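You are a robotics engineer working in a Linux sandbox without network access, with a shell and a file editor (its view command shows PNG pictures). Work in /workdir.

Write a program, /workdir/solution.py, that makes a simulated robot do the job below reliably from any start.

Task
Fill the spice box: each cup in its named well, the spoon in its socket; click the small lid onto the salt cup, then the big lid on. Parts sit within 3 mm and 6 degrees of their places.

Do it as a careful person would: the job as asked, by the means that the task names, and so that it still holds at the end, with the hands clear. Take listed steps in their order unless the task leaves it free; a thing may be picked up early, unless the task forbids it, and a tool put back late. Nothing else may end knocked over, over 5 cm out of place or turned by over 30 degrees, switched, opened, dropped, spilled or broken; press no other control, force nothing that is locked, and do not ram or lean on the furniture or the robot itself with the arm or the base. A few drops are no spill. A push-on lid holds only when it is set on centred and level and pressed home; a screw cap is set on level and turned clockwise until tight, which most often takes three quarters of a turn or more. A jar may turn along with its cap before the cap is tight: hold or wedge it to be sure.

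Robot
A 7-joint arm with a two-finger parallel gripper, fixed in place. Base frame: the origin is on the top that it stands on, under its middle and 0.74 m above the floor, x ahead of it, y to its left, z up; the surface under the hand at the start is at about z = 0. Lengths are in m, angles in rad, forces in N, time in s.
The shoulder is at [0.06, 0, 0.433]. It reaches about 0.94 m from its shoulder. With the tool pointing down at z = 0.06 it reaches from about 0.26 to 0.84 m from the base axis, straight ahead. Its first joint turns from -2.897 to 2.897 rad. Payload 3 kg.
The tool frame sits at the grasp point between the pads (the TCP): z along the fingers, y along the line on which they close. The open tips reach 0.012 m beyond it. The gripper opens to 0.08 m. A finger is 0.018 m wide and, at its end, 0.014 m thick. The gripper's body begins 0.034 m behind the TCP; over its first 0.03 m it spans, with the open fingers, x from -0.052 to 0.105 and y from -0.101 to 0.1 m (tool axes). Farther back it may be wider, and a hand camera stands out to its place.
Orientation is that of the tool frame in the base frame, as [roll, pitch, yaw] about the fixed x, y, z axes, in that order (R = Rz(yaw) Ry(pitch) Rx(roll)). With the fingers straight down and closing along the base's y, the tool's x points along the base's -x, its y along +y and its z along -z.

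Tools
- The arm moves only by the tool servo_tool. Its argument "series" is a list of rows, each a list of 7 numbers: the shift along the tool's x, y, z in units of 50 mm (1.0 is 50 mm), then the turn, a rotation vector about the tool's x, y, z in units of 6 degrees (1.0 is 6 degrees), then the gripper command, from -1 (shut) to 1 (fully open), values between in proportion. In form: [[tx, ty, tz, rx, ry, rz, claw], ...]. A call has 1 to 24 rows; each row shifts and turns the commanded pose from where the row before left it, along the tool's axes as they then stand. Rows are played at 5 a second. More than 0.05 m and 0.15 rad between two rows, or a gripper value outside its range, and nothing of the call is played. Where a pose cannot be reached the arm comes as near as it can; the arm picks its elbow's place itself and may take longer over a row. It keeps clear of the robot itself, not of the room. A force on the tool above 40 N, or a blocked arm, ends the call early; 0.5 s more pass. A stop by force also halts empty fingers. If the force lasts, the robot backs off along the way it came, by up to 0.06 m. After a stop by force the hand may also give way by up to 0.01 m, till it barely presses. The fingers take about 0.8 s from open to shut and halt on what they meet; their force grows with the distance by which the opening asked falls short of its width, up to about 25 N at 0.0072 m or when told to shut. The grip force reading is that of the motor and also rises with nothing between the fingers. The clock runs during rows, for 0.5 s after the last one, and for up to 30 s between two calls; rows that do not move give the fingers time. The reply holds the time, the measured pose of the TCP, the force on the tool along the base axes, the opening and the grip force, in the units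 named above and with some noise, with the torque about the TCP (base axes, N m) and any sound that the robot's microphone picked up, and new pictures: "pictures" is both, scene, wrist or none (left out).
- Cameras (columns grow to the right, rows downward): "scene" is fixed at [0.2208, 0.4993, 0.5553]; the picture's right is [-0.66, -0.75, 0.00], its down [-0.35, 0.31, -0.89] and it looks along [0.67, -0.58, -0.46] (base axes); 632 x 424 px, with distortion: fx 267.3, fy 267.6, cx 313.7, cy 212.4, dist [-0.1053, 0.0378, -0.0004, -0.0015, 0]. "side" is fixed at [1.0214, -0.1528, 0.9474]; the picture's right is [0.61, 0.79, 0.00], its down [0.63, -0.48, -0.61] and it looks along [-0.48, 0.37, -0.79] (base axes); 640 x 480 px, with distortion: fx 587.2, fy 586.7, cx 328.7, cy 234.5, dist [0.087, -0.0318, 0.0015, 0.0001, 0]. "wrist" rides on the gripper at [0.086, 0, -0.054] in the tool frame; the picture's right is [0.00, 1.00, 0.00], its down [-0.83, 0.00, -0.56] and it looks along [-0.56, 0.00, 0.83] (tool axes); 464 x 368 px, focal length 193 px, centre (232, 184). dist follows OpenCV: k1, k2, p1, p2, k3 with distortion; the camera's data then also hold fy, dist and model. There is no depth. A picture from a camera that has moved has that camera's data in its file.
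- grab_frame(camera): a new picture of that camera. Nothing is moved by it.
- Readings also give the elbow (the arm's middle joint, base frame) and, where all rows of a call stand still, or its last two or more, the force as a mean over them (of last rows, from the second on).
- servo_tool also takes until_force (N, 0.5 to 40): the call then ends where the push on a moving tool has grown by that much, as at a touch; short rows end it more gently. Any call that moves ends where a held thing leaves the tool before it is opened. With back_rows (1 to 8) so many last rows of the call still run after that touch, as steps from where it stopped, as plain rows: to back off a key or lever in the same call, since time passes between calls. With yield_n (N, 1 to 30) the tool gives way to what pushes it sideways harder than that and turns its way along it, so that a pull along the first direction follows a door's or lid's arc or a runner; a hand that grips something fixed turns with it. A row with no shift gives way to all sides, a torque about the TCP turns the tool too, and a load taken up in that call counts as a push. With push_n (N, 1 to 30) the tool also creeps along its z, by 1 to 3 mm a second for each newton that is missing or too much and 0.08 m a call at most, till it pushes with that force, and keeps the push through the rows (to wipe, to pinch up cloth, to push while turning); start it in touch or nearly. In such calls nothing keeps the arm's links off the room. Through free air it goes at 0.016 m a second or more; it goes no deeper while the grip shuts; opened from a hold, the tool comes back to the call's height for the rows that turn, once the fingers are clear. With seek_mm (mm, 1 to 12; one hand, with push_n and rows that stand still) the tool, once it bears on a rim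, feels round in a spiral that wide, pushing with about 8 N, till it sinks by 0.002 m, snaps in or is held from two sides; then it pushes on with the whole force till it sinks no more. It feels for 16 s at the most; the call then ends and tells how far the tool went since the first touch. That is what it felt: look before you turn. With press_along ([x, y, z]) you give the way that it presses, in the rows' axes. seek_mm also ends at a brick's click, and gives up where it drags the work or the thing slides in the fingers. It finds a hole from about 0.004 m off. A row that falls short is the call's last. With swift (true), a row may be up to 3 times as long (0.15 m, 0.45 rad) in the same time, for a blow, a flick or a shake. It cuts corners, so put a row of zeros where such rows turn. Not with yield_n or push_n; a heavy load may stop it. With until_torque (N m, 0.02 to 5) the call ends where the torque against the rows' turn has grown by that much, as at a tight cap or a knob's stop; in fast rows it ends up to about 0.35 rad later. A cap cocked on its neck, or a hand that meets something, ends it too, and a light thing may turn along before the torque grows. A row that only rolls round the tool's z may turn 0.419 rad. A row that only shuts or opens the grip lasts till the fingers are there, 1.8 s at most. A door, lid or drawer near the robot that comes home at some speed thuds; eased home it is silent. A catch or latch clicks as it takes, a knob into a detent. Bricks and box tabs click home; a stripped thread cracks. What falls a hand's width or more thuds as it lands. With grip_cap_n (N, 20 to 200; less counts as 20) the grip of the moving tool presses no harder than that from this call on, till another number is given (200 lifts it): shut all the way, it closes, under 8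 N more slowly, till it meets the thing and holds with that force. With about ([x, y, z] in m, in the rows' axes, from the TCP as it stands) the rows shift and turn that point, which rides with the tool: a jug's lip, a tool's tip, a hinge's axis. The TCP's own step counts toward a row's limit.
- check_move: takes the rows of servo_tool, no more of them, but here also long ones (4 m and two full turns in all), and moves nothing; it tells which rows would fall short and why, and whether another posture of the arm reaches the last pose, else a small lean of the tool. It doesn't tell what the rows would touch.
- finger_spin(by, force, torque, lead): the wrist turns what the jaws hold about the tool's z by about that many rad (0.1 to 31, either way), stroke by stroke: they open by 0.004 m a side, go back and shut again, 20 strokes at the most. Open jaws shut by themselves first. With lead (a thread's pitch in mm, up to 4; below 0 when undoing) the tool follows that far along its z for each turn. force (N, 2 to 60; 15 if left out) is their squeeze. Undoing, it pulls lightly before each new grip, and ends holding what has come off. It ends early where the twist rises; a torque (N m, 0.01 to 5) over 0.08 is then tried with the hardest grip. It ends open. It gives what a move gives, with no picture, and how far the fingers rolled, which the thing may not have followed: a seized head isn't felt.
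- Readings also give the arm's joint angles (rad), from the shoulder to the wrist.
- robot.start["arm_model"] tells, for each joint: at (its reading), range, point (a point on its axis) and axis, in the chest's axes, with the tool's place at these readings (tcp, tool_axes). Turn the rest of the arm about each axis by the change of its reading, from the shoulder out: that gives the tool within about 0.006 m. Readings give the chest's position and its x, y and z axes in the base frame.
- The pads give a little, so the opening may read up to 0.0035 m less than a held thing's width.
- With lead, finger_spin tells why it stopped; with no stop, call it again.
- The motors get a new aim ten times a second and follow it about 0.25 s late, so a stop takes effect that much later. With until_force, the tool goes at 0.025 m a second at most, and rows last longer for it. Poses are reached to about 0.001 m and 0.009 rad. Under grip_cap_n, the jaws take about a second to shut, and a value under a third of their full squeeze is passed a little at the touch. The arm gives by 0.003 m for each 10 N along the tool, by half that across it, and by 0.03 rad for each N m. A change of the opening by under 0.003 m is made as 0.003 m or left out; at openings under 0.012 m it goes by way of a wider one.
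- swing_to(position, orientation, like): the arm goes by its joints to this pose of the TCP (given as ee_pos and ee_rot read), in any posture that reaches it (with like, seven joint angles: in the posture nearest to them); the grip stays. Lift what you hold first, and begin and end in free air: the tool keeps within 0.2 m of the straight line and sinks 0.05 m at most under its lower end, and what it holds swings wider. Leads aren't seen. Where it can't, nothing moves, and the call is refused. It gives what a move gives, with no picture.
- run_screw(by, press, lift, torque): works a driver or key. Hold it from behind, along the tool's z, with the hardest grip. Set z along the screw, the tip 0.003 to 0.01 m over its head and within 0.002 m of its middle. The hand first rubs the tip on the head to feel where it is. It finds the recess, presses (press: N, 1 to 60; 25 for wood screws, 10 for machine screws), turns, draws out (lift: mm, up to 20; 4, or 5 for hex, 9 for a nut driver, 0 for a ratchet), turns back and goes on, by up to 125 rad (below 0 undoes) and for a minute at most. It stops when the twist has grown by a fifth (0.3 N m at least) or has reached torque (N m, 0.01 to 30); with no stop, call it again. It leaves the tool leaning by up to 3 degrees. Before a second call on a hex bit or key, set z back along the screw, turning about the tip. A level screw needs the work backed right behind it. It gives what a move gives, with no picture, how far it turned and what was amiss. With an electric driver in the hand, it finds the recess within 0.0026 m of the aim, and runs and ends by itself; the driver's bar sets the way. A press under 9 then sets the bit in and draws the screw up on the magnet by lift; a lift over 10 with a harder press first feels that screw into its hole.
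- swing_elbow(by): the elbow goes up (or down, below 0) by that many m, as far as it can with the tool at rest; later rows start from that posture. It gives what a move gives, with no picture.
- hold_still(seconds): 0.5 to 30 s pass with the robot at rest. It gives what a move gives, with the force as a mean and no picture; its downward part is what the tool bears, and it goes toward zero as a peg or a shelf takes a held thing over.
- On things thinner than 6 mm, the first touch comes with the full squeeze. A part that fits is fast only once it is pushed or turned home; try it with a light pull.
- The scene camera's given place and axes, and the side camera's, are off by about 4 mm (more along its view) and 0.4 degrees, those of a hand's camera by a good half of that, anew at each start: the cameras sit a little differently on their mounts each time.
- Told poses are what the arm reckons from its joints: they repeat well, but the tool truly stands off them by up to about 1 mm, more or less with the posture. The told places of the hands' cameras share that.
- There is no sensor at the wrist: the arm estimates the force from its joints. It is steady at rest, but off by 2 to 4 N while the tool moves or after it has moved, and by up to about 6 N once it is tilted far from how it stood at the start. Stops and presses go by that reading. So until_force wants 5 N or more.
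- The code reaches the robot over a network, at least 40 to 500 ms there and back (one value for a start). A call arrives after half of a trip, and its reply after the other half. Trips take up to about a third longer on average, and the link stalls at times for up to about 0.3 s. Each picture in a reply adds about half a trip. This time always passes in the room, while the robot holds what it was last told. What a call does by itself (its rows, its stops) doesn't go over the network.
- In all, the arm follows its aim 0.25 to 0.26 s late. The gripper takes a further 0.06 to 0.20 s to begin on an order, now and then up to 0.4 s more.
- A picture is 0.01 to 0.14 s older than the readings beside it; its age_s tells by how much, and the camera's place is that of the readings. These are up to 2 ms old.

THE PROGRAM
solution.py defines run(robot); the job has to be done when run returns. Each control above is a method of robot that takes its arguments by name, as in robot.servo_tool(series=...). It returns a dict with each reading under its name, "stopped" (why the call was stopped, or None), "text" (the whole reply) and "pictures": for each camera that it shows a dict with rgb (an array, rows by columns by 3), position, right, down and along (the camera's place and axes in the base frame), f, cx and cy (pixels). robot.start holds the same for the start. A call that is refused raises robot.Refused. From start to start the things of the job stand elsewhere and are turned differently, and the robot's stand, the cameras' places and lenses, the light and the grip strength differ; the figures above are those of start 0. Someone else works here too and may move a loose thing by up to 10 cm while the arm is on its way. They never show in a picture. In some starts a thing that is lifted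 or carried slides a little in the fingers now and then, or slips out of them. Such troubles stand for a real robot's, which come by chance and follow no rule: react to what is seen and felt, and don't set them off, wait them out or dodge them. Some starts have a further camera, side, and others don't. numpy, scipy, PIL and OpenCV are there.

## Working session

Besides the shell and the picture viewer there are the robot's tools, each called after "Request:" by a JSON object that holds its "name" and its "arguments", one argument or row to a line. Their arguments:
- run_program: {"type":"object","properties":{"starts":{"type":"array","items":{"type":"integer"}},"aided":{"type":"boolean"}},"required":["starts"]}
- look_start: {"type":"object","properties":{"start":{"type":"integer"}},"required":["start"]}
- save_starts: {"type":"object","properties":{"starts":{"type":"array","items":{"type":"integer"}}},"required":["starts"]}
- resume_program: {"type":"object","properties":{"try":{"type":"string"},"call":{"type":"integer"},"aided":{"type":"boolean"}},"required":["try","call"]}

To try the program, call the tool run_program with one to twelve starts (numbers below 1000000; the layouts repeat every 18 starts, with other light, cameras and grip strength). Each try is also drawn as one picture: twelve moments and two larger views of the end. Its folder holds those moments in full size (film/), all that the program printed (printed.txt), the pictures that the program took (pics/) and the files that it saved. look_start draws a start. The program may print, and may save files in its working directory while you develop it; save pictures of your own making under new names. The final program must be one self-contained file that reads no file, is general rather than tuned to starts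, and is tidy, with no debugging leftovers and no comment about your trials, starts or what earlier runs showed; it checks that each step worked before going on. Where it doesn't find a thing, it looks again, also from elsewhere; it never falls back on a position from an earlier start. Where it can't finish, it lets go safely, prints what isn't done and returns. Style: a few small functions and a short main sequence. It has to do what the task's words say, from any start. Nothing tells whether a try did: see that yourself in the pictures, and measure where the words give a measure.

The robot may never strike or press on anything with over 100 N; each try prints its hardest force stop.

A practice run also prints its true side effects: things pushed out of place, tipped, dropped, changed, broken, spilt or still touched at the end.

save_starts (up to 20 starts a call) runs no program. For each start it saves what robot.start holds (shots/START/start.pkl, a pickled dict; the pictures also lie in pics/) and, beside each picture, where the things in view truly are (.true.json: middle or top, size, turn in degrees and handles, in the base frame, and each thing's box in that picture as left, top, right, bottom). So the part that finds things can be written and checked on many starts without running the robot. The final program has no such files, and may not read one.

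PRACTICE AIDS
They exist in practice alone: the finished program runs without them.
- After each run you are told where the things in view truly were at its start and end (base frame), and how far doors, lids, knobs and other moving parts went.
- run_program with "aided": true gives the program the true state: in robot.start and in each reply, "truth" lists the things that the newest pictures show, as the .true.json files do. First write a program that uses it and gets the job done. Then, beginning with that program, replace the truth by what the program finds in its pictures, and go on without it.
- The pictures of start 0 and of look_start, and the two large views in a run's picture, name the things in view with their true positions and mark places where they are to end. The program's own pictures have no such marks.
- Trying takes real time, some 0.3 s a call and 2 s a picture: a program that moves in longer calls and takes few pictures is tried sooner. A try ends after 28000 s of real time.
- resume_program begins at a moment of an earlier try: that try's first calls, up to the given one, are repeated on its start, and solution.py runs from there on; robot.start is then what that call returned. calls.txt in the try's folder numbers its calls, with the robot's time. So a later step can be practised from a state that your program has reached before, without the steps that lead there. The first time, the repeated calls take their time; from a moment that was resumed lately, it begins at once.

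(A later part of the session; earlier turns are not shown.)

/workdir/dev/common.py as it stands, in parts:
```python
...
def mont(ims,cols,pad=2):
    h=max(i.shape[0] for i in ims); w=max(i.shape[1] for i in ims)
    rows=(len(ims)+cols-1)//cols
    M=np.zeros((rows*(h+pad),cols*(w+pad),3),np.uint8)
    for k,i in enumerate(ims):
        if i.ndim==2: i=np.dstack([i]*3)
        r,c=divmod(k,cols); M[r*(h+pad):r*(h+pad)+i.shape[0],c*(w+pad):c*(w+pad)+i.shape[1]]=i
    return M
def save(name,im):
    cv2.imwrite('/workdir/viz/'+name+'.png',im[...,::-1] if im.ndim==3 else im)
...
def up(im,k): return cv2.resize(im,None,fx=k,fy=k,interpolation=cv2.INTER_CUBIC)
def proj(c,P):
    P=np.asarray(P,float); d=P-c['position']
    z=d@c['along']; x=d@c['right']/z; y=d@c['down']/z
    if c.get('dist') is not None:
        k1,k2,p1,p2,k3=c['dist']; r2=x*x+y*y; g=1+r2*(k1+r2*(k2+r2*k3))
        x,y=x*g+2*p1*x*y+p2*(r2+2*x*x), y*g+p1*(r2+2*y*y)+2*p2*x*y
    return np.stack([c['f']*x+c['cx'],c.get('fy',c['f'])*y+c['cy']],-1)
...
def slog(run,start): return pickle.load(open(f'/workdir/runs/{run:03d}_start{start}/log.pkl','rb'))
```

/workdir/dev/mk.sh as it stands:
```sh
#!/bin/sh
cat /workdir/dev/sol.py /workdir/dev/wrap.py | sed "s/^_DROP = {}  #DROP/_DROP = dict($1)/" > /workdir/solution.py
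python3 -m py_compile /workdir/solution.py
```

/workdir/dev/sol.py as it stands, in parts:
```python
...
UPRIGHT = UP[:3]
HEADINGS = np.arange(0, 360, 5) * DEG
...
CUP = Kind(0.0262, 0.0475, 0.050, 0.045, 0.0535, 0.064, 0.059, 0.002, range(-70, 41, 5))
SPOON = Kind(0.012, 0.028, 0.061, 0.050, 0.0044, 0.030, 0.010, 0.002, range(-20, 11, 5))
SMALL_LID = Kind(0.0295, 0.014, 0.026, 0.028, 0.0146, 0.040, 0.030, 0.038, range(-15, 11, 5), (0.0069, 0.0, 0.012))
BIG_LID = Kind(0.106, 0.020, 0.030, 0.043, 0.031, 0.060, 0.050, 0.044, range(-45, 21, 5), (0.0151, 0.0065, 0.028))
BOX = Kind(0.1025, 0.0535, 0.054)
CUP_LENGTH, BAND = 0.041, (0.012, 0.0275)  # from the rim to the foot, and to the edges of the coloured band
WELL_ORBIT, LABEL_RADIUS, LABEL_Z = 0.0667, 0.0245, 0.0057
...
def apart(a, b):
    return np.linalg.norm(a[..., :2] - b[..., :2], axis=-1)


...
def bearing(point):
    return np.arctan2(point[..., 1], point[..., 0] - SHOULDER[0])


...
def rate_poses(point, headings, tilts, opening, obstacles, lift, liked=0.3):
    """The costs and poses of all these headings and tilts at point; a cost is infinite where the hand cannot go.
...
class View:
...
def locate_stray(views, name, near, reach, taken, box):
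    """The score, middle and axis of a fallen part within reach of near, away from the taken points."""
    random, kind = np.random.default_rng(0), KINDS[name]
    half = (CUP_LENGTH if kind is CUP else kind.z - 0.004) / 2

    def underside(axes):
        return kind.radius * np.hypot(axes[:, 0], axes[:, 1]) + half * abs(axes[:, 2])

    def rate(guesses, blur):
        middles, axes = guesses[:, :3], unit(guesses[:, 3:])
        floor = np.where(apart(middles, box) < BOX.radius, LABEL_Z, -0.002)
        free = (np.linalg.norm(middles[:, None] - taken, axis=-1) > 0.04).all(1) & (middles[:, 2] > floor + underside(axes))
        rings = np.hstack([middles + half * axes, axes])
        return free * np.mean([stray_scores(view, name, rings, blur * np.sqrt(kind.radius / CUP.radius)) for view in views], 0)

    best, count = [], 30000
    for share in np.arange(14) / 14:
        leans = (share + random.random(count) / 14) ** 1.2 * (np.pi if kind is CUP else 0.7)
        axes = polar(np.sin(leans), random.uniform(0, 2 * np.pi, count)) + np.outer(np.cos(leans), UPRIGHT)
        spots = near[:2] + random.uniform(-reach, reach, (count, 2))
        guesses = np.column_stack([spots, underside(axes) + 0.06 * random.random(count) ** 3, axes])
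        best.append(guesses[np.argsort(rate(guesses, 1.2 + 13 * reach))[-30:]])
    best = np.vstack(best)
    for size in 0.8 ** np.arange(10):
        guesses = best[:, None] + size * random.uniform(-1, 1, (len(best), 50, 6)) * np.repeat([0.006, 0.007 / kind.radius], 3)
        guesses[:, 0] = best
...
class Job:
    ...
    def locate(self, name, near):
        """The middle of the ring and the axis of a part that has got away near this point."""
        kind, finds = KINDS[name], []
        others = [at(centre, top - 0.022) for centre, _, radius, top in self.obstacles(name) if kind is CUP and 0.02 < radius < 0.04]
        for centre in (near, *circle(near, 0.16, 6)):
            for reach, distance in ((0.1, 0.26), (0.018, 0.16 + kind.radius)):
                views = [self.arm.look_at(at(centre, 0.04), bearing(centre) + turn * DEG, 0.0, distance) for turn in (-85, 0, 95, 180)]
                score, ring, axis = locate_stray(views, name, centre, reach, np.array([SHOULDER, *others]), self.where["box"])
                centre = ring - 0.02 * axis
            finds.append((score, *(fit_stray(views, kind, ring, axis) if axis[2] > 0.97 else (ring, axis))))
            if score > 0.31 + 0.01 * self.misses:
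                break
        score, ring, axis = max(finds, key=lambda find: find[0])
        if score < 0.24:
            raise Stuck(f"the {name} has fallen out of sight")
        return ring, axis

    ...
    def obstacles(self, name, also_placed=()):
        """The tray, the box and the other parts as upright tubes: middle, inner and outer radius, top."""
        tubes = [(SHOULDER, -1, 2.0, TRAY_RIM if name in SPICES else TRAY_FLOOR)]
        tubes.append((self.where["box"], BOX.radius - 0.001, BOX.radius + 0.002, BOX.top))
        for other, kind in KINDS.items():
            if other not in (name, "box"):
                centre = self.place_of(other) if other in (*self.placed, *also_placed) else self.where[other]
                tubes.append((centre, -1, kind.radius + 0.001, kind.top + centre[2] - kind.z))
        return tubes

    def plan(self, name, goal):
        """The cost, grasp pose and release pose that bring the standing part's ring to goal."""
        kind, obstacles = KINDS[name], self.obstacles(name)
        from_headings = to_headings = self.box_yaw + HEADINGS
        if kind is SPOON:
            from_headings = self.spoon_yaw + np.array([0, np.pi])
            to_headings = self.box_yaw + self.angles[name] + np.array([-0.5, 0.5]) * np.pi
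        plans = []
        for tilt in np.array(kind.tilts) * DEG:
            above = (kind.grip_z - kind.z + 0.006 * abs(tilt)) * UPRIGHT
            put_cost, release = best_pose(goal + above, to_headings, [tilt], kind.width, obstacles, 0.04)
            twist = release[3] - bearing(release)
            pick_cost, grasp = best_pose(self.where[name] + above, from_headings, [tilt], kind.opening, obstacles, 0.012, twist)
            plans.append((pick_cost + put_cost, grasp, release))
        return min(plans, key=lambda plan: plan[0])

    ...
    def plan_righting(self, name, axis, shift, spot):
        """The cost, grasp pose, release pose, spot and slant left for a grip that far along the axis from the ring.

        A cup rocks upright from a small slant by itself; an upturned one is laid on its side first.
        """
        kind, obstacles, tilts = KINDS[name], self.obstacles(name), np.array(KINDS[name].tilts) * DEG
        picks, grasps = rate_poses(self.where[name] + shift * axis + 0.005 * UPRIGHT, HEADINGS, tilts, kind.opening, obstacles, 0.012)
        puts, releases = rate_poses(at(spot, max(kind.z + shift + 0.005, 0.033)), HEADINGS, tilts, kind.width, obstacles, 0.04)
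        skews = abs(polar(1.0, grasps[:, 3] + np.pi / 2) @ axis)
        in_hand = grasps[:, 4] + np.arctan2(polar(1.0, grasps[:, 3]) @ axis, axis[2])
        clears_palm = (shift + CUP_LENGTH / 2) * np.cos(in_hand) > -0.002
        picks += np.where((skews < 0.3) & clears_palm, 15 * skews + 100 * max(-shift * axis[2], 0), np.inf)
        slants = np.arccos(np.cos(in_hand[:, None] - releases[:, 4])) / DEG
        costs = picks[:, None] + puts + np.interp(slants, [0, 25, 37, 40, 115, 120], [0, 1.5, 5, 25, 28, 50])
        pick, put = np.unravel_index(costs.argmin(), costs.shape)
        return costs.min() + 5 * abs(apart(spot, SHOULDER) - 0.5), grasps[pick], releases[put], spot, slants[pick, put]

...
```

```bash
cd /workdir; for s in 1 6 9 16; do echo "=== $s"; sed -n '/PART small lid/,$p' runs/026_start$s/dbg.txt | cut -c1-170 | head -34; done
```

```text
=== 1
 285.4 PART small lid [0.3662 0.2803 0.014 ] err [0.2 0.3] sup 0.94
 293.8   pick ok [0.3662 0.2803 0.028 ] h+18 t+0 r0.415 off [ -1.4   0.  -13.1] q [ 0.7  0.5  0.   2.6 -0.2  0.1 -0.2]
 293.8   FORCED drop at row 3 of 11
 295.8   resync [0.3579 0.3354 0.1241] h+18 t-0 r0.449 [ 0.7  0.4  0.1  2.5 -0.2  0.2 -0.2]
 301.5   box ok [0.28   0.4965] 20.38 err [-0.   0.5] sup 0.96
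 301.5   fullbox
 320.1   stray 0.44 small lid [0.3594 0.3292 0.0199] err [0. 0. 1.] lean 11 true 11
 349.4   stray 0.44 small lid [0.3594 0.3292 0.0188] err [ 0. -0. -0.] lean 10 true 11
 349.4   STRAY small lid [0.3595 0.3288 0.0192] err [ 0. -0.  0.] lean 10 true 11
 349.4   ASIDE [0.3593 0.3271 0.0341] h+37 t+0 r0.443 -> [0.3662 0.2803 0.033 ] h+18 t-5 r0.415
 365.6   pick FAILED [0.3593 0.3271 0.0341] h+37 t+0 r0.443 off None q [ 0.9  0.5 -0.   2.5  0.1  0.1 -0.7]
 365.6   RESCUED small lid False
 369.2   box ok [0.28   0.4965] 20.35 err [-0.   0.5] sup 0.94
 369.2   fullbox
 388.4   stray 0.44 small lid [0.3593 0.3291 0.0191] err [0. 1. 0.] lean 8 true 11
 417.5   stray 0.45 small lid [0.3593 0.329  0.019 ] err [ 0.  1. -0.] lean 12 true 11
 417.5   STRAY small lid [0.3594 0.329  0.0195] err [0. 1. 0.] lean 12 true 11
 417.5   ASIDE [0.3592 0.3269 0.0343] h+37 t+0 r0.443 -> [0.3662 0.2803 0.033 ] h+18 t-10 r0.415
 433.1   pick FAILED [0.3592 0.3269 0.0343] h+37 t+0 r0.443 off None q [ 1.1  0.5 -0.1  2.5  0.5  0.2 -1.1]
 433.1   RESCUED small lid False
 436.8   box ok [0.2801 0.4964] 20.34 err [0.1 0.4] sup 0.92
 436.8   fullbox
 455.9   stray 0.43 small lid [0.3594 0.329  0.0199] err [0. 1. 1.] lean 8 true 11
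 484.8   stray 0.44 small lid [0.3594 0.329  0.019 ] err [ 0.  1. -0.] lean 12 true 11
 484.8   STRAY small lid [0.3595 0.3289 0.0192] err [0. 1. 0.] lean 12 true 11
 484.8   ASIDE [0.3595 0.3269 0.034 ] h+42 t+0 r0.443 -> [0.3662 0.2803 0.033 ] h+18 t-10 r0.415
 500.2   pick FAILED [0.3595 0.3269 0.034 ] h+42 t+0 r0.443 off None q [ 1.3  0.6 -0.3  2.4  0.9  0.2 -1.4]
 500.2   RESCUED small lid False
 503.8   box ok [0.2796 0.4964] 20.35 err [-0.4  0.4] sup 0.92
 503.8   fullbox
 523.2   stray 0.43 small lid [0.3592 0.3292 0.0196] err [0. 1. 1.] lean 10 true 11
 552.2   stray 0.44 small lid [0.3595 0.3289 0.0188] err [ 0.  1. -0.] lean 11 true 11
 552.2   STRAY small lid [0.3594 0.3289 0.0196] err [0. 1. 1.] lean 11 true 11
 552.2   ASIDE [0.3592 0.327  0.0344] h+37 t+0 r0.443 -> [0.3662 0.2803 0.033 ] h+18 t-10 r0.415
=== 6
 356.7 PART small lid [0.4572 0.0806 0.014 ] err [ 1.2 -0.4] sup 0.94
 366.4   pick ok [0.4572 0.0806 0.028 ] h+14 t+0 r0.405 off [  0.7   0.  -14.2] q [ 0.2  0.5 -0.   2.6  0.   0.  -0.3]
 366.4   FORCED drop at row 5 of 11
 369.1   resync [0.512  0.172  0.1249] h+15 t+0 r0.484 [ 0.4  0.5 -0.   2.4  0.   0.3 -0.3]
 375.8   box ok [0.5484 0.2818] 50.90 err [ 0.4 -0.2] sup 0.95
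 375.8   fullbox
 397.4   stray 0.30 small lid [0.5497 0.278  0.0422] err [ 57. 163.  28.] lean 27 true 180
 429.6   stray 0.29 small lid [0.551  0.2804 0.0446] err [ 58. 165.  31.] lean 14 true 180
 445.1   resync [0.673  0.1728 0.2286] h-85 t-0 r0.637 [ 0.7  0.6 -0.5  1.9  0.4  0.8  1.2]
 463.3   stray 0.27 small lid [0.6322 0.2526 0.0757] err [140. 137.  61.] lean 63 true 180
 495.0   stray 0.22 small lid [0.6147 0.2689 0.0393] err [122. 154.  25.] lean 12 true 180
 527.3   stray 0.33 small lid [0.5266 0.3442 0.0347] err [ 34. 229.  21.] lean 33 true 180
 558.4   resync [0.4974 0.329  0.1621] h+181 t+0 r0.547 [ 0.1  0.5  0.5  2.2 -0.5  0.5 -2.8]
 560.6   stray 0.30 small lid [0.5238 0.3428 0.0389] err [ 31. 228.  25.] lean 14 true 180
 593.1   stray 0.35 small lid [0.5235 0.3436 0.0359] err [ 30. 228.  22.] lean 36 true 180
 625.1   stray 0.31 small lid [0.5244 0.3431 0.0396] err [ 31. 228.  26.] lean 10 true 180
 625.1   STRAY small lid [0.5257 0.342  0.0486] err [ 33. 227.  35.] lean 10 true 180
 625.1   STUCK the small lid is out of the hand's reach
 632.9   box ok [0.5485 0.2814] 50.81 err [ 0.5 -0.6] sup 0.92
 632.9   fullbox
 660.2   stray 0.32 small lid [0.5242 0.3427 0.0346] err [ 31. 227.  20.] lean 27 true 180
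 692.5   stray 0.30 small lid [0.5275 0.3465 0.0415] err [ 35. 232.  27.] lean 20 true 180
 725.0   stray 0.27 small lid [0.6319 0.2822 0.058 ] err [140. 167.  43.] lean 63 true 180
 757.0   stray 0.21 small lid [0.6125 0.2739 0.0395] err [119. 159.  25.] lean 20 true 180
 788.0   resync [0.6033 0.4803 0.231 ] h+181 t-0 r0.725 [ 0.3  0.8  0.5  1.4 -0.5  1.  -2.9]
 790.3   stray 0.33 small lid [0.5524 0.3966 0.0527] err [ 59. 281.  38.] lean 79 true 180
 822.7   stray 0.38 small lid [0.5408 0.3848 0.0288] err [ 48. 269.  14.] lean 90 true 180
 822.7   STRAY small lid [0.5408 0.3848 0.0288] err [ 48. 269.  14.] lean 90 true 180
 822.7   STUCK the small lid is out of the hand's reach
 831.7   box ok [0.5485 0.2815] 50.79 err [ 0.5 -0.5] sup 0.95
 831.7   fullbox
 858.9   stray 0.30 small lid [0.5276 0.3458 0.0398] err [ 35. 231.  26.] lean 20 true 180
 891.2   stray 0.30 small lid [0.5257 0.3424 0.0394] err [ 33. 227.  25.] lean 13 true 180
 924.5   stray 0.35 small lid [0.7803 0.4457 0.0294] err [287. 330.  15.] lean 69 true 180
=== 9
 353.4 PART small lid [ 0.4468 -0.0144  0.014 ] err [-0.2 -0.4] sup 0.94
 362.8   pick ok [ 0.4468 -0.0144  0.028 ] h+19 t+0 r0.387 off [  0.7   0.  -14.3] q [ 0.   0.5 -0.   2.7  0.2  0.  -0.5]
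 362.8   FORCED drop at row 8 of 13
 366.0   resync [0.5275 0.1509 0.1244] h+19 t-0 r0.491 [ 0.4  0.5 -0.1  2.4  0.1  0.3 -0.4]
 371.7   box ok [0.5403 0.2424] 51.37 err [ 0.3 -0.6] sup 0.93
 371.7   fullbox
 392.4   stray 0.29 small lid [0.539  0.2452 0.0388] err [-12. 155.  29.] lean 5 true 180
 423.2   stray 0.28 small lid [0.5426 0.2412 0.0445] err [ -8. 151.  34.] lean 15 true 180
 438.5   resync [0.6878 0.1511 0.228 ] h-85 t-0 r0.646 [ 0.7  0.6 -0.5  1.8  0.4  0.8  1.2]
 455.4   stray 0.28 small lid [0.6165 0.2262 0.0513] err [ 66. 136.  41.] lean 63 true 180
 485.9   stray 0.30 small lid [0.6235 0.2419 0.0644] err [ 73. 152.  54.] lean 68 true 180
 516.7   stray 0.34 small lid [0.5156 0.3039 0.0334] err [-35. 214.  23.] lean 21 true 180
 547.5   stray 0.30 small lid [0.5177 0.3041 0.0399] err [-33. 214.  30.] lean 11 true 180
 572.4   resync [0.4477 0.2871 0.2297] h+96 t+0 r0.482 [ 0.5  0.2  0.1  2.5 -0.   0.5 -1.6]
 579.2   stray 0.33 small lid [0.5154 0.3022 0.0364] err [-36. 212.  26.] lean 27 true 180
 610.0   stray 0.30 small lid [0.5189 0.3052 0.0415] err [-32. 215.  31.] lean 20 true 180
 640.6   stray 0.33 small lid [0.3452 0.1153 0.0287] err [-205.   25.   18.] lean 82 true 180
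 671.3   stray 0.30 small lid [0.3371 0.1066 0.029 ] err [-213.   16.   18.] lean 78 true 180
 687.0   resync [0.4482 0.0131 0.2342] h-85 t-0 r0.388 [-0.3 -0.1  0.3  2.8  0.1  0.4  1.4]
 703.9   stray 0.27 small lid [0.5475 0.0887 0.0234] err [-4. -2. 13.] lean 34 true 180
 734.7   stray 0.25 small lid [0.5506 0.0903 0.02  ] err [-0.  0. 10.] lean 6 true 180
 766.0   stray 0.26 small lid [0.5511 0.0886 0.0225] err [ 0. -1. 13.] lean 5 true 180
 786.0   resync [0.5727 0.0935 0.1615] h+1 t-0 r0.521 [ 0.2  0.4 -0.   2.3  0.   0.4 -0. ]
 798.0   stray 0.25 small lid [0.5506 0.0904 0.0192] err [-0.  0.  9.] lean 3 true 180
 798.0   STRAY small lid [0.6235 0.2419 0.0644] err [ 73. 152.  54.] lean 68 true 180
 798.0   ASIDE [0.6327 0.2417 0.0732] h-23 t+0 r0.622 -> [ 0.4468 -0.0144  0.033 ] h+17 t+0 r0.387
 818.1   pick FAILED [0.6327 0.2417 0.0732] h-23 t+0 r0.622 off None q [ 0.5  0.7 -0.1  1.9  0.1  0.5  0.3]
 818.1   RESCUED small lid False
 821.1   box ok [0.5403 0.2423] 51.36 err [ 0.3 -0.7] sup 0.90
 821.1   fullbox
 840.3   stray 0.31 small lid [0.5177 0.3005 0.0398] err [-33. 210.  30.] lean 37 true 180
 871.1   stray 0.30 small lid [0.5177 0.3027 0.038 ] err [-33. 213.  28.] lean 10 true 180
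 903.0   stray 0.28 small lid [0.7748 0.311  0.0295] err [223. 222.  19.] lean 80 true 180
 933.8   stray 0.24 small lid [0.7814 0.3154 0.0295] err [230. 226.  19.] lean 81 true 180
=== 16
 278.1 PART small lid [0.4424 0.0017 0.014 ] err [-0.6 -0.3] sup 0.96
 286.6   pick ok [0.4424 0.0017 0.028 ] h+18 t+0 r0.382 off [  0.2   0.  -13.6] q [ 0.2  0.5 -0.1  2.6  0.7  0.  -0.9]
 286.6   FORCED drop at row 5 of 12
 289.0   heard thud
 289.0   resync [0.5004 0.0866 0.1244] h+18 t-0 r0.449 [ 0.6  0.4 -0.3  2.5  0.5  0.3 -0.7]
 294.4   box ok [0.544 0.224] 38.22 err [0. 0.] sup 0.94
 294.4   fullbox
 312.8   stray 0.45 small lid [0.5017 0.0826 0.0156] err [-0. -0. -0.] lean 10 true 13
 341.6   stray 0.46 small lid [0.5018 0.0827 0.0154] err [-0. -0. -1.] lean 11 true 13
 341.6   STRAY small lid [0.5022 0.083  0.0161] err [0. 0. 0.] lean 11 true 13
 341.6   ASIDE [0.5034 0.0844 0.0309] h+39 t+0 r0.451 -> [0.4424 0.0017 0.033 ] h+15 t+10 r0.382
 358.7   pick ok [0.5034 0.0844 0.0309] h+39 t+0 r0.451 off [ -2.4   0.  -15.1] q [ 0.7  0.6 -0.4  2.4  0.9  0.3 -1.3]
 366.7   SETDOWN [0.4424 0.0017 0.033 ] h+15 t+10 r0.382
 366.7   RESCUED small lid False
 371.6   resync [0.5099 0.0018 0.2495] h+0 t-0 r0.450 [ 0.2  0.  -0.2  2.6  0.   0.5 -0. ]
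 371.6   STRAIGHT [ 0.2  0.  -0.2  2.6  0.   0.5 -0. ]
 389.3   stray 0.45 small lid [0.4441 0.0005 0.0138] err [ 0. -0. -0.] lean 2 true 0
 418.0   stray 0.45 small lid [0.4442 0.0007 0.0132] err [ 0. -0. -1.] lean 1 true 0
 418.0   STRAY small lid [0.444  0.0005 0.0135] err [ 0. -1. -1.] lean 1 true 0
 418.0   RESCUED small lid False
 430.1 PART small lid [0.4444 0.0003 0.0135] err [ 0.4 -0.7] sup 0.96
 438.0   pick ok [0.4444 0.0003 0.0275] h+18 t+0 r0.384 off [ -1.    0.  -13.9] q [ 0.2  0.5 -0.1  2.6  0.8  0.  -0.9]
 441.9   box ok [0.5438 0.224 ] 38.36 err [-0.2  0. ] sup 0.75
 446.3   heard snap
 446.3     poke ok [ 1.3  0.4 -0.8]
 449.1   seat ok [0.544 0.224 0.066] h+18 t+0 r0.533
 451.7   box ok [0.5439 0.2242] 38.26 err [-0.1  0.2] sup 0.87
 451.7   in_place ok sup 1.00 [0.544, 0.225, 0.053] 0
 457.4   drawn r 0.804
 461.6   box ok [0.5439 0.2243] 38.27 err [-0.1  0.3] sup 0.89
 461.6   fullbox
 465.4 PART big lid [0.7522 0.4056 0.02  ] err [-0.8 -0.4] sup 1.00
 473.1   pick ok [0.7522 0.4056 0.0451] h+18 t+20 r0.802 off [ -0.5   0.  -25.7] q [ 0.6  1.2 -0.1  1.1  0.5  0.5 -0.6]
 481.0   heard snap
```

```bash
cd /workdir/dev; cat > t20.py <<'EOF'
from common import *
ims=[]
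for s in (1,6,9):
    E=[e for e in slog(26,s) if e.get('pictures') and 'locate small lid' in e['tag']]
    T=E[0]['truth']['small lid']; print(s,T)
    for e in E[:8]:
        p=e['pictures']['wrist']; u=proj(p,np.array(T['centre']))
        ims.append(up(cv2.getRectSubPix(p['rgb'],(110,110),tuple(map(float,u))),2))
save('a',mont(ims,8))
EOF
python3 t20.py
```

```text
1 {'name': 'small lid', 'centre': [0.359, 0.329, 0.02], 'size': [0.06, 0.06, 0.022], 'yaw': 92.0, 'tilt': 11, 'foot_top_z': [0.004, 0.037]}
6 {'name': 'small lid', 'centre': [0.493, 0.115, 0.015], 'size': [0.06, 0.06, 0.022], 'yaw': -90.0, 'tilt': 180, 'foot_top_z': [0.004, 0.026]}
9 {'name': 'small lid', 'centre': [0.551, 0.09, 0.011], 'size': [0.06, 0.06, 0.022], 'yaw': -179.0, 'tilt': 180, 'foot_top_z': [0.0, 0.022]}
```

View /workdir/viz/a.png

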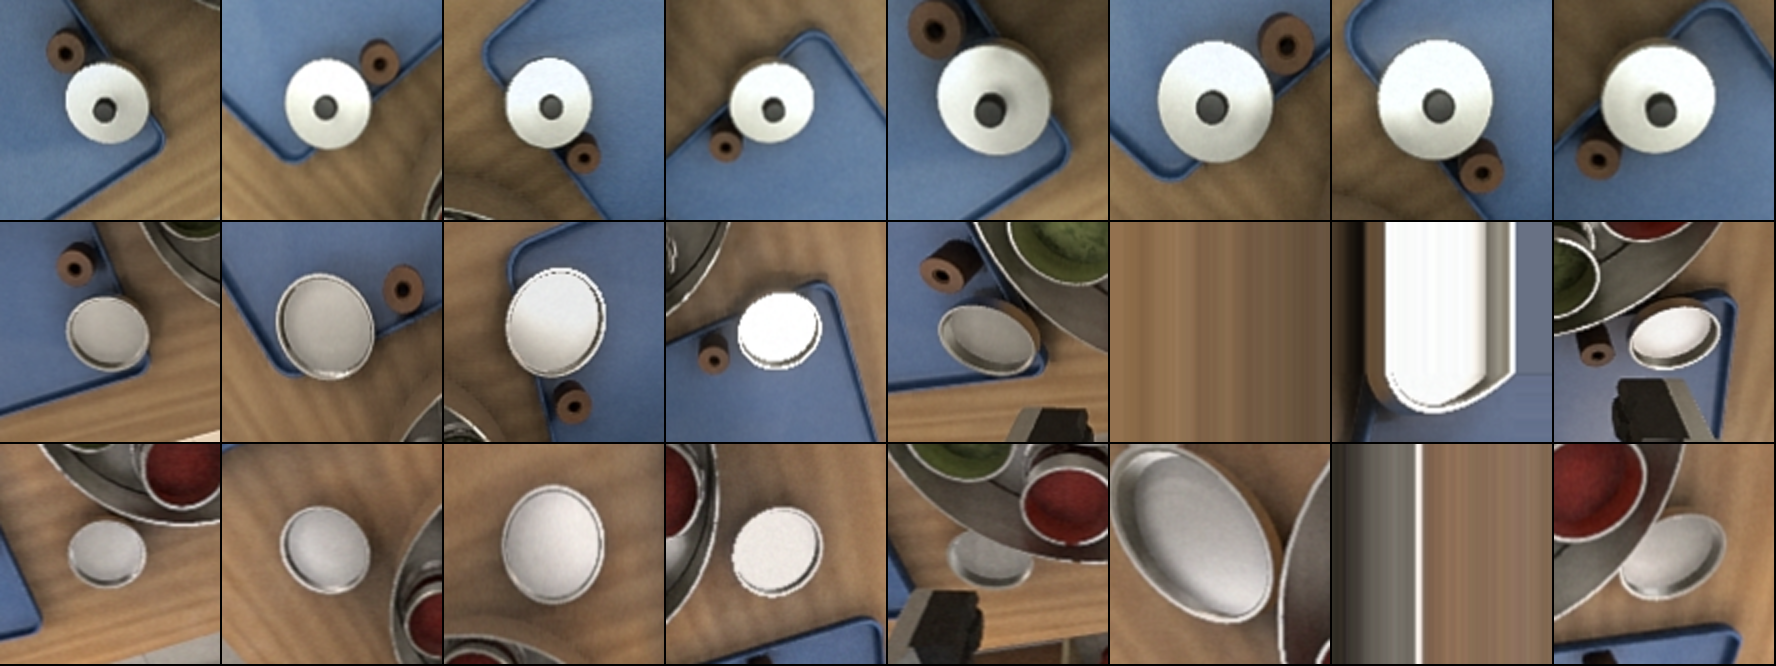

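```bash
cd /workdir/dev; python3 - <<'EOF'
from common import *
for e in slog(26,1):
    if 349<e['t']<367: print(e['t'],e['tag'],e['ee_pos'],e['finger_gap'],e['grip_force'],e['ft_force'],e['stopped'])
EOF
grep -l "spoon" ../runs/*/dbg.txt | xargs grep -E "MOVED (spice spoon|small lid)|rescue spoon|RESCUED spoon|RESCUED small" | grep -v 026_ | head
```

```text
../runs/007_start33/dbg.txt:MOVED spice spoon [0.207, 0.474, 0.052] [0.202, 0.46, 0.042] 142.0 149.0 t 164.5 tcp [0.3665 0.2793 0.1186]
../runs/010_start7/dbg.txt: 265.7   MOVED spice spoon [0.315, -0.321, 0.071] [0.527, -0.259, 0.191]
../runs/010_start7/dbg.txt: 289.1   MOVED small lid [0.263, -0.367, 0.077] [0.526, -0.254, 0.198]
../runs/011_start3/dbg.txt: 186.5   MOVED small lid [0.594, -0.059, 0.015] [0.599, -0.056, 0.015]
../runs/012_start13/dbg.txt: 371.8   RESCUED spoon False
../runs/017_start15/dbg.txt: 729.4   MOVED small lid [0.365, 0.28, 0.015] [0.368, 0.277, 0.015]Traceback (most recent call last):
  File "<stdin>", line 3, in <module>
KeyError: 't'
```

```bash
cd /workdir/dev; python3 - <<'EOF'
from common import *
for e in slog(26,1):
    if 349<e.get('t',0)<367: print(e['t'],e['tag'],e['ee_pos'],e['finger_gap'],e['grip_force'],e['ft_force'],e['stopped'])
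EOF
sed -n '/PART spoon/,/PART small/p' ../runs/012_start13/dbg.txt | cut -c1-160
```

```text
349.4 rescue small lid/locate small lid [0.3453, 0.3152, 0.1649] 0.0595 0.2 [1.9, 2.3, 0.9] None
360.6 rescue small lid/pick small lid [0.3602, 0.3273, 0.0901] 0.0395 0.0 [2.1, 1.7, 1.4] None
363.7 rescue small lid/pick small lid [0.3598, 0.3275, 0.0404] 0.0395 0.2 [2.1, 0.7, 2.9] stopped in row 12: the force on the tool changed by as much as was asked; the commanded pose now lies on the row's line, as far along as the tool got
364.5 rescue small lid/pick small lid [0.3597, 0.3275, 0.0404] 0.0395 0.0 [2.0, 0.8, 2.8] None
365.6 rescue small lid/pick small lid [0.3596, 0.3272, 0.0899] 0.0395 0.1 [2.3, -0.4, -1.5] None
 344.3 PART spoon [0.5038 0.3032 0.028 ] err [-1.2 -1.8] yaw 180
 353.6   pick ok [0.5038 0.3032 0.05  ] h-35 t+0 r0.538 off [ -0.7   0.  -21.2] q [ 0.8  0.7 -0.2  2.2  0.4  0.3  0.3]
 357.3   box ok [0.3312 0.3037] 3.68 err [-1.8 -1.3] sup 0.31
 360.9     poke ok [ 0.1 -0.3 -0.3]
 363.1   seat ok [0.3368 0.2184 0.067 ] h-35 t+0 r0.353
 365.6   box ok [0.3312 0.3035] 3.76 err [-1.8 -1.5] sup 0.78
 365.6   in_place FAILED sup 0.78 [0.338, 0.22, 0.034] 0
 368.7   box ok [0.3321 0.3038] 3.76 err [-0.9 -1.2] sup 0.94
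 368.7   fullbox
 371.8   box ok [0.3314 0.3035] 3.73 err [-1.6 -1.5] sup 0.80
 371.8   in_place FAILED sup 0.80 [0.338, 0.22, 0.034] 0
 371.8   RESCUED spoon False
```

```bash
cd /workdir/dev; python3 - <<'EOF'
s=open('sol.py').read()
def rep(a,b):
    global s
    assert s.count(a)==1,(s.count(a),a)
    s=s.replace(a,b)
rep("0.028, 0.0146, 0.040, 0.030,","0.028, 0.0146, 0.030, 0.030,")
rep('''        """The tray, the box and the other parts as upright tubes: middle, inner and outer radius, top."""
''','''        """The tray, the box, the spoon's holder and the other parts as upright tubes: middle, inner and outer radius, top."""
''')
rep('''BOX.radius + 0.002, BOX.top))
''','''BOX.radius + 0.002, BOX.top))
        tubes.append((self.where["spoon"], -1, SPOON.radius, SPOON.z))
''')
rep('''        floor = np.where(apart(middles, box) < BOX.radius, LABEL_Z, -0.002)
        free = (np.linalg.norm(middles[:, None] - taken, axis=-1) > 0.04).all(1) & (middles[:, 2] > floor + underside(axes))
''','''        floor = np.where(apart(middles, box) < BOX.radius, box_floor, -0.002)
        free = (np.linalg.norm(middles[:, None] - taken, axis=-1) > 0.04).all(1) & (middles[:, 2] > floor + underside(axes))
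        free &= axes[:, 2] >= np.cos(most_lean)
''')
rep('''    half = (CUP_LENGTH if kind is CUP else kind.z - 0.004) / 2
''','''    half, most_lean, box_floor = (CUP_LENGTH / 2, np.pi, LABEL_Z) if kind is CUP else (kind.z / 2 - 0.002, 0.7, 0.038)
''')
rep("** 1.2 * (np.pi if kind is CUP else 0.7)","** 1.2 * most_lean")
rep('''            if score > 0.31 + 0.01 * self.misses:''','''            if score > (0.31 if kind is CUP else 0.37) + 0.01 * self.misses:''')
rep('''        picks, grasps = rate_poses(self.where[name] + shift * axis + 0.005 * UPRIGHT, HEADINGS, tilts, kind.opening, obstacles, 0.012)
''','''        point = self.where[name] + shift * axis + 0.005 * UPRIGHT
        picks, grasps = rate_poses(point, HEADINGS, tilts, kind.opening, obstacles, 0.012, 0.3 + self.misses % 3)
''')
rep('''            twist = release[3] - bearing(release)
''','''            twist = release[3] - bearing(release) + self.misses % 3
''')
open('sol.py','w').write(s)
EOF
./mk.sh "**{'big lid':1}"; grep -n "^_DROP" ../solution.py
```

```text
1042:_DROP = dict(**{'big lid':1})
```

Request:
{"name": "run_program", "arguments": {
  "starts": [2,4,8,10,13,17],
  "aided": true
}}

```text
start 2: the program ran to its end; ended at 1403 s after 476 calls; force stops 0; side effects: none; picture: runs/027_start2/film.png
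truly, at the start (base frame, m): spice box middle [0.531, 0.302, 0.027], turned 56.0 degrees; salt cup middle [0.334, -0.037, 0.026], turned 45.0 degrees; turmeric cup middle [0.387, 0.151, 0.026], turned 45.0 degrees; mustard cup middle [0.274, -0.098, 0.026], turned 45.0 degrees; lentils cup middle [0.327, 0.091, 0.026], turned 45.0 degrees; fennel cup middle [0.206, -0.03, 0.026], turned 45.0 degrees; chilli cup middle [0.267, 0.03, 0.026], turned 45.0 degrees; cumin cup middle [0.395, 0.023, 0.026], turned 45.0 degrees; spice spoon middle [0.456, 0.152, 0.032], turned 45.0 degrees; small lid middle [0.456, 0.081, 0.015], turned 45.0 degrees; big lid middle [0.744, 0.467, 0.024], turned 52.0 degrees; blue tray middle [0.339, 0.035, 0.014], turned 45.0 degrees
truly, at the end (base frame, m): spice box middle [0.532, 0.303, 0.027], turned 56.0 degrees; salt cup middle [0.531, 0.303, 0.028], turned 85.0 degrees; turmeric cup middle [0.57, 0.358, 0.028], turned 53.0 degrees; mustard cup middle [0.503, 0.363, 0.028], turned 60.0 degrees; lentils cup middle [0.464, 0.308, 0.028], turned 62.0 degrees; fennel cup middle [0.493, 0.247, 0.028], turned -79.0 degrees; chilli cup middle [0.56, 0.242, 0.028], turned 140.0 degrees; cumin cup middle [0.598, 0.299, 0.028], turned 7.0 degrees; spice spoon middle [0.461, 0.351, 0.034], turned 56.0 degrees; small lid middle [0.531, 0.303, 0.053], turned 64.0 degrees; big lid middle [0.532, 0.303, 0.068], turned -174.0 degrees; blue tray middle [0.34, 0.035, 0.014], turned 45.0 degrees

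start 4: the program ran to its end; ended at 976 s after 436 calls; force stops 0; side effects: none; picture: runs/027_start4/film.png
truly, at the start (base frame, m): spice box middle [0.244, 0.29, 0.027], turned 87.0 degrees; salt cup middle [0.359, -0.106, 0.026], turned 87.0 degrees; turmeric cup middle [0.273, 0.069, 0.026], turned 87.0 degrees; mustard cup middle [0.354, -0.191, 0.026], turned 87.0 degrees; lentils cup middle [0.268, -0.015, 0.026], turned 87.0 degrees; fennel cup middle [0.258, -0.185, 0.026], turned 87.0 degrees; chilli cup middle [0.263, -0.1, 0.026], turned 87.0 degrees; cumin cup middle [0.364, -0.021, 0.026], turned 87.0 degrees; spice spoon middle [0.324, 0.117, 0.032], turned 87.0 degrees; small lid middle [0.371, 0.064, 0.015], turned 87.0 degrees; big lid middle [0.301, 0.581, 0.024], turned 64.0 degrees; blue tray middle [0.314, -0.048, 0.014], turned 87.0 degrees
truly, at the end (base frame, m): spice box middle [0.244, 0.289, 0.027], turned 88.0 degrees; salt cup middle [0.244, 0.289, 0.028], turned 162.0 degrees; turmeric cup middle [0.246, 0.356, 0.028], turned 143.0 degrees; mustard cup middle [0.187, 0.325, 0.028], turned -173.0 degrees; lentils cup middle [0.185, 0.258, 0.028], turned 143.0 degrees; fennel cup middle [0.242, 0.222, 0.028], turned -177.0 degrees; chilli cup middle [0.302, 0.254, 0.028], turned -106.0 degrees; cumin cup middle [0.303, 0.321, 0.028], turned 144.0 degrees; spice spoon middle [0.158, 0.292, 0.034], turned 87.0 degrees; small lid middle [0.244, 0.289, 0.053], turned 131.0 degrees; big lid middle [0.244, 0.289, 0.068], turned 61.0 degrees; blue tray middle [0.315, -0.049, 0.014], turned 86.0 degrees

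start 8: the program ran to its end; ended at 1241 s after 451 calls; force stops 0; side effects: none; picture: runs/027_start8/film.png
truly, at the start (base frame, m): spice box middle [0.563, 0.141, 0.027], turned 41.0 degrees; salt cup middle [0.334, -0.179, 0.026], turned 45.0 degrees; turmeric cup middle [0.387, 0.009, 0.026], turned 45.0 degrees; mustard cup middle [0.274, -0.239, 0.026], turned 45.0 degrees; lentils cup middle [0.327, -0.051, 0.026], turned 45.0 degrees; fennel cup middle [0.207, -0.171, 0.026], turned 45.0 degrees; chilli cup middle [0.267, -0.111, 0.026], turned 45.0 degrees; cumin cup middle [0.395, -0.119, 0.026], turned 45.0 degrees; spice spoon middle [0.456, 0.011, 0.032], turned 45.0 degrees; small lid middle [0.456, -0.06, 0.015], turned 45.0 degrees; big lid middle [0.73, 0.324, 0.024], turned 47.0 degrees; blue tray middle [0.339, -0.106, 0.014], turned 45.0 degrees
truly, at the end (base frame, m): spice box middle [0.562, 0.141, 0.027], turned 41.0 degrees; salt cup middle [0.561, 0.141, 0.028], turned 95.0 degrees; turmeric cup middle [0.612, 0.184, 0.028], turned 59.0 degrees; mustard cup middle [0.548, 0.206, 0.028], turned 116.0 degrees; lentils cup middle [0.498, 0.162, 0.028], turned 74.0 degrees; fennel cup middle [0.511, 0.096, 0.028], turned 90.0 degrees; chilli cup middle [0.574, 0.075, 0.028], turned 115.0 degrees; cumin cup middle [0.625, 0.119, 0.028], turned 84.0 degrees; spice spoon middle [0.505, 0.205, 0.034], turned 41.0 degrees; small lid middle [0.561, 0.141, 0.053], turned 70.0 degrees; big lid middle [0.562, 0.141, 0.068], turned 32.0 degrees; blue tray middle [0.339, -0.106, 0.014], turned 45.0 degrees

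start 10: the program ran to its end; ended at 1393 s after 454 calls; force stops 0; side effects: none; picture: runs/027_start10/film.png
truly, at the start (base frame, m): spice box middle [0.557, 0.141, 0.027], turned 46.0 degrees; salt cup middle [0.334, -0.179, 0.026], turned 45.0 degrees; turmeric cup middle [0.387, 0.009, 0.026], turned 45.0 degrees; mustard cup middle [0.274, -0.239, 0.026], turned 45.0 degrees; lentils cup middle [0.327, -0.051, 0.026], turned 45.0 degrees; fennel cup middle [0.207, -0.171, 0.026], turned 45.0 degrees; chilli cup middle [0.267, -0.111, 0.026], turned 45.0 degrees; cumin cup middle [0.395, -0.119, 0.026], turned 45.0 degrees; spice spoon middle [0.456, 0.011, 0.032], turned 45.0 degrees; small lid middle [0.456, -0.06, 0.015], turned 45.0 degrees; big lid middle [0.795, 0.31, 0.024], turned 26.0 degrees; blue tray middle [0.339, -0.106, 0.014], turned 45.0 degrees
truly, at the end (base frame, m): spice box middle [0.556, 0.14, 0.027], turned 47.0 degrees; salt cup middle [0.556, 0.14, 0.028], turned 96.0 degrees; turmeric cup middle [0.601, 0.189, 0.028], turned 60.0 degrees; mustard cup middle [0.537, 0.204, 0.028], turned 115.0 degrees; lentils cup middle [0.49, 0.156, 0.028], turned 75.0 degrees; fennel cup middle [0.509, 0.092, 0.028], turned 95.0 degrees; chilli cup middle [0.575, 0.075, 0.028], turned 120.0 degrees; cumin cup middle [0.62, 0.125, 0.028], turned 70.0 degrees; spice spoon middle [0.494, 0.199, 0.034], turned 60.0 degrees; small lid middle [0.556, 0.14, 0.053], turned 71.0 degrees; big lid middle [0.556, 0.14, 0.068], turned 17.0 degrees; blue tray middle [0.339, -0.106, 0.014], turned 45.0 degrees

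start 13: the program ran to its end; ended at 609 s after 270 calls; force stops 0; side effects: none; picture: runs/027_start13/film.png
truly, at the start (base frame, m): spice box middle [0.334, 0.306, 0.027], turned -176.0 degrees; salt cup middle [0.72, 0.372, 0.026], turned -175.0 degrees; turmeric cup middle [0.559, 0.262, 0.026], turned -175.0 degrees; mustard cup middle [0.804, 0.38, 0.026], turned -175.0 degrees; lentils cup middle [0.644, 0.269, 0.026], turned -175.0 degrees; fennel cup middle [0.813, 0.285, 0.026], turned -175.0 degrees; chilli cup middle [0.728, 0.277, 0.026], turned -175.0 degrees; cumin cup middle [0.635, 0.365, 0.026], turned -175.0 degrees; spice spoon middle [0.505, 0.305, 0.032], turned -175.0 degrees; small lid middle [0.55, 0.359, 0.015], turned -175.0 degrees; big lid middle [0.06, 0.293, 0.024], turned 173.0 degrees; blue tray middle [0.669, 0.32, 0.014], turned -175.0 degrees
truly, at the end (base frame, m): spice box middle [0.331, 0.304, 0.027], turned -177.0 degrees; salt cup middle [0.331, 0.304, 0.028], turned -155.0 degrees; turmeric cup middle [0.263, 0.3, 0.028], turned -144.0 degrees; mustard cup middle [0.302, 0.244, 0.028], turned 47.0 degrees; lentils cup middle [0.369, 0.248, 0.028], turned -159.0 degrees; fennel cup middle [0.399, 0.307, 0.028], turned -173.0 degrees; chilli cup middle [0.361, 0.363, 0.028], turned -145.0 degrees; cumin cup middle [0.294, 0.36, 0.028], turned -136.0 degrees; spice spoon middle [0.337, 0.218, 0.034], turned -176.0 degrees; small lid middle [0.331, 0.304, 0.053], turned -165.0 degrees; big lid middle [0.331, 0.304, 0.068], turned -6.0 degrees; blue tray middle [0.669, 0.32, 0.014], turned -175.0 degrees

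start 17: the program ran to its end; ended at 2023 s after 683 calls; force stops 0; side effects: none; picture: runs/027_start17/film.png
truly, at the start (base frame, m): spice box middle [0.257, -0.519, 0.027], turned -40.0 degrees; salt cup middle [-0.073, -0.299, 0.026], turned -45.0 degrees; turmeric cup middle [0.115, -0.351, 0.026], turned -45.0 degrees; mustard cup middle [-0.133, -0.239, 0.026], turned -45.0 degrees; lentils cup middle [0.055, -0.291, 0.026], turned -45.0 degrees; fennel cup middle [-0.065, -0.171, 0.026], turned -45.0 degrees; chilli cup middle [-0.005, -0.231, 0.026], turned -45.0 degrees; cumin cup middle [-0.013, -0.359, 0.026], turned -45.0 degrees; spice spoon middle [0.117, -0.421, 0.032], turned -45.0 degrees; small lid middle [0.046, -0.421, 0.015], turned -45.0 degrees; big lid middle [0.424, -0.734, 0.024], turned -32.0 degrees; blue tray middle [0.0, -0.304, 0.014], turned -45.0 degrees
truly, at the end (base frame, m): spice box middle [0.257, -0.519, 0.027], turned -40.0 degrees; salt cup middle [0.257, -0.519, 0.028], turned -1.0 degrees; turmeric cup middle [0.309, -0.562, 0.028], turned -30.0 degrees; mustard cup middle [0.32, -0.496, 0.028], turned 20.0 degrees; lentils cup middle [0.269, -0.452, 0.028], turned -20.0 degrees; fennel cup middle [0.205, -0.476, 0.028], turned 7.0 degrees; chilli cup middle [0.194, -0.542, 0.028], turned -96.0 degrees; cumin cup middle [0.246, -0.584, 0.028], turned -15.0 degrees; spice spoon middle [0.313, -0.453, 0.034], turned -42.0 degrees; small lid middle [0.257, -0.519, 0.053], turned -21.0 degrees; big lid middle [0.312, -0.599, 0.06], turned -130.0 degrees
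Stopped: the big lid has fallen out of sight. Not in place: big lid.
```

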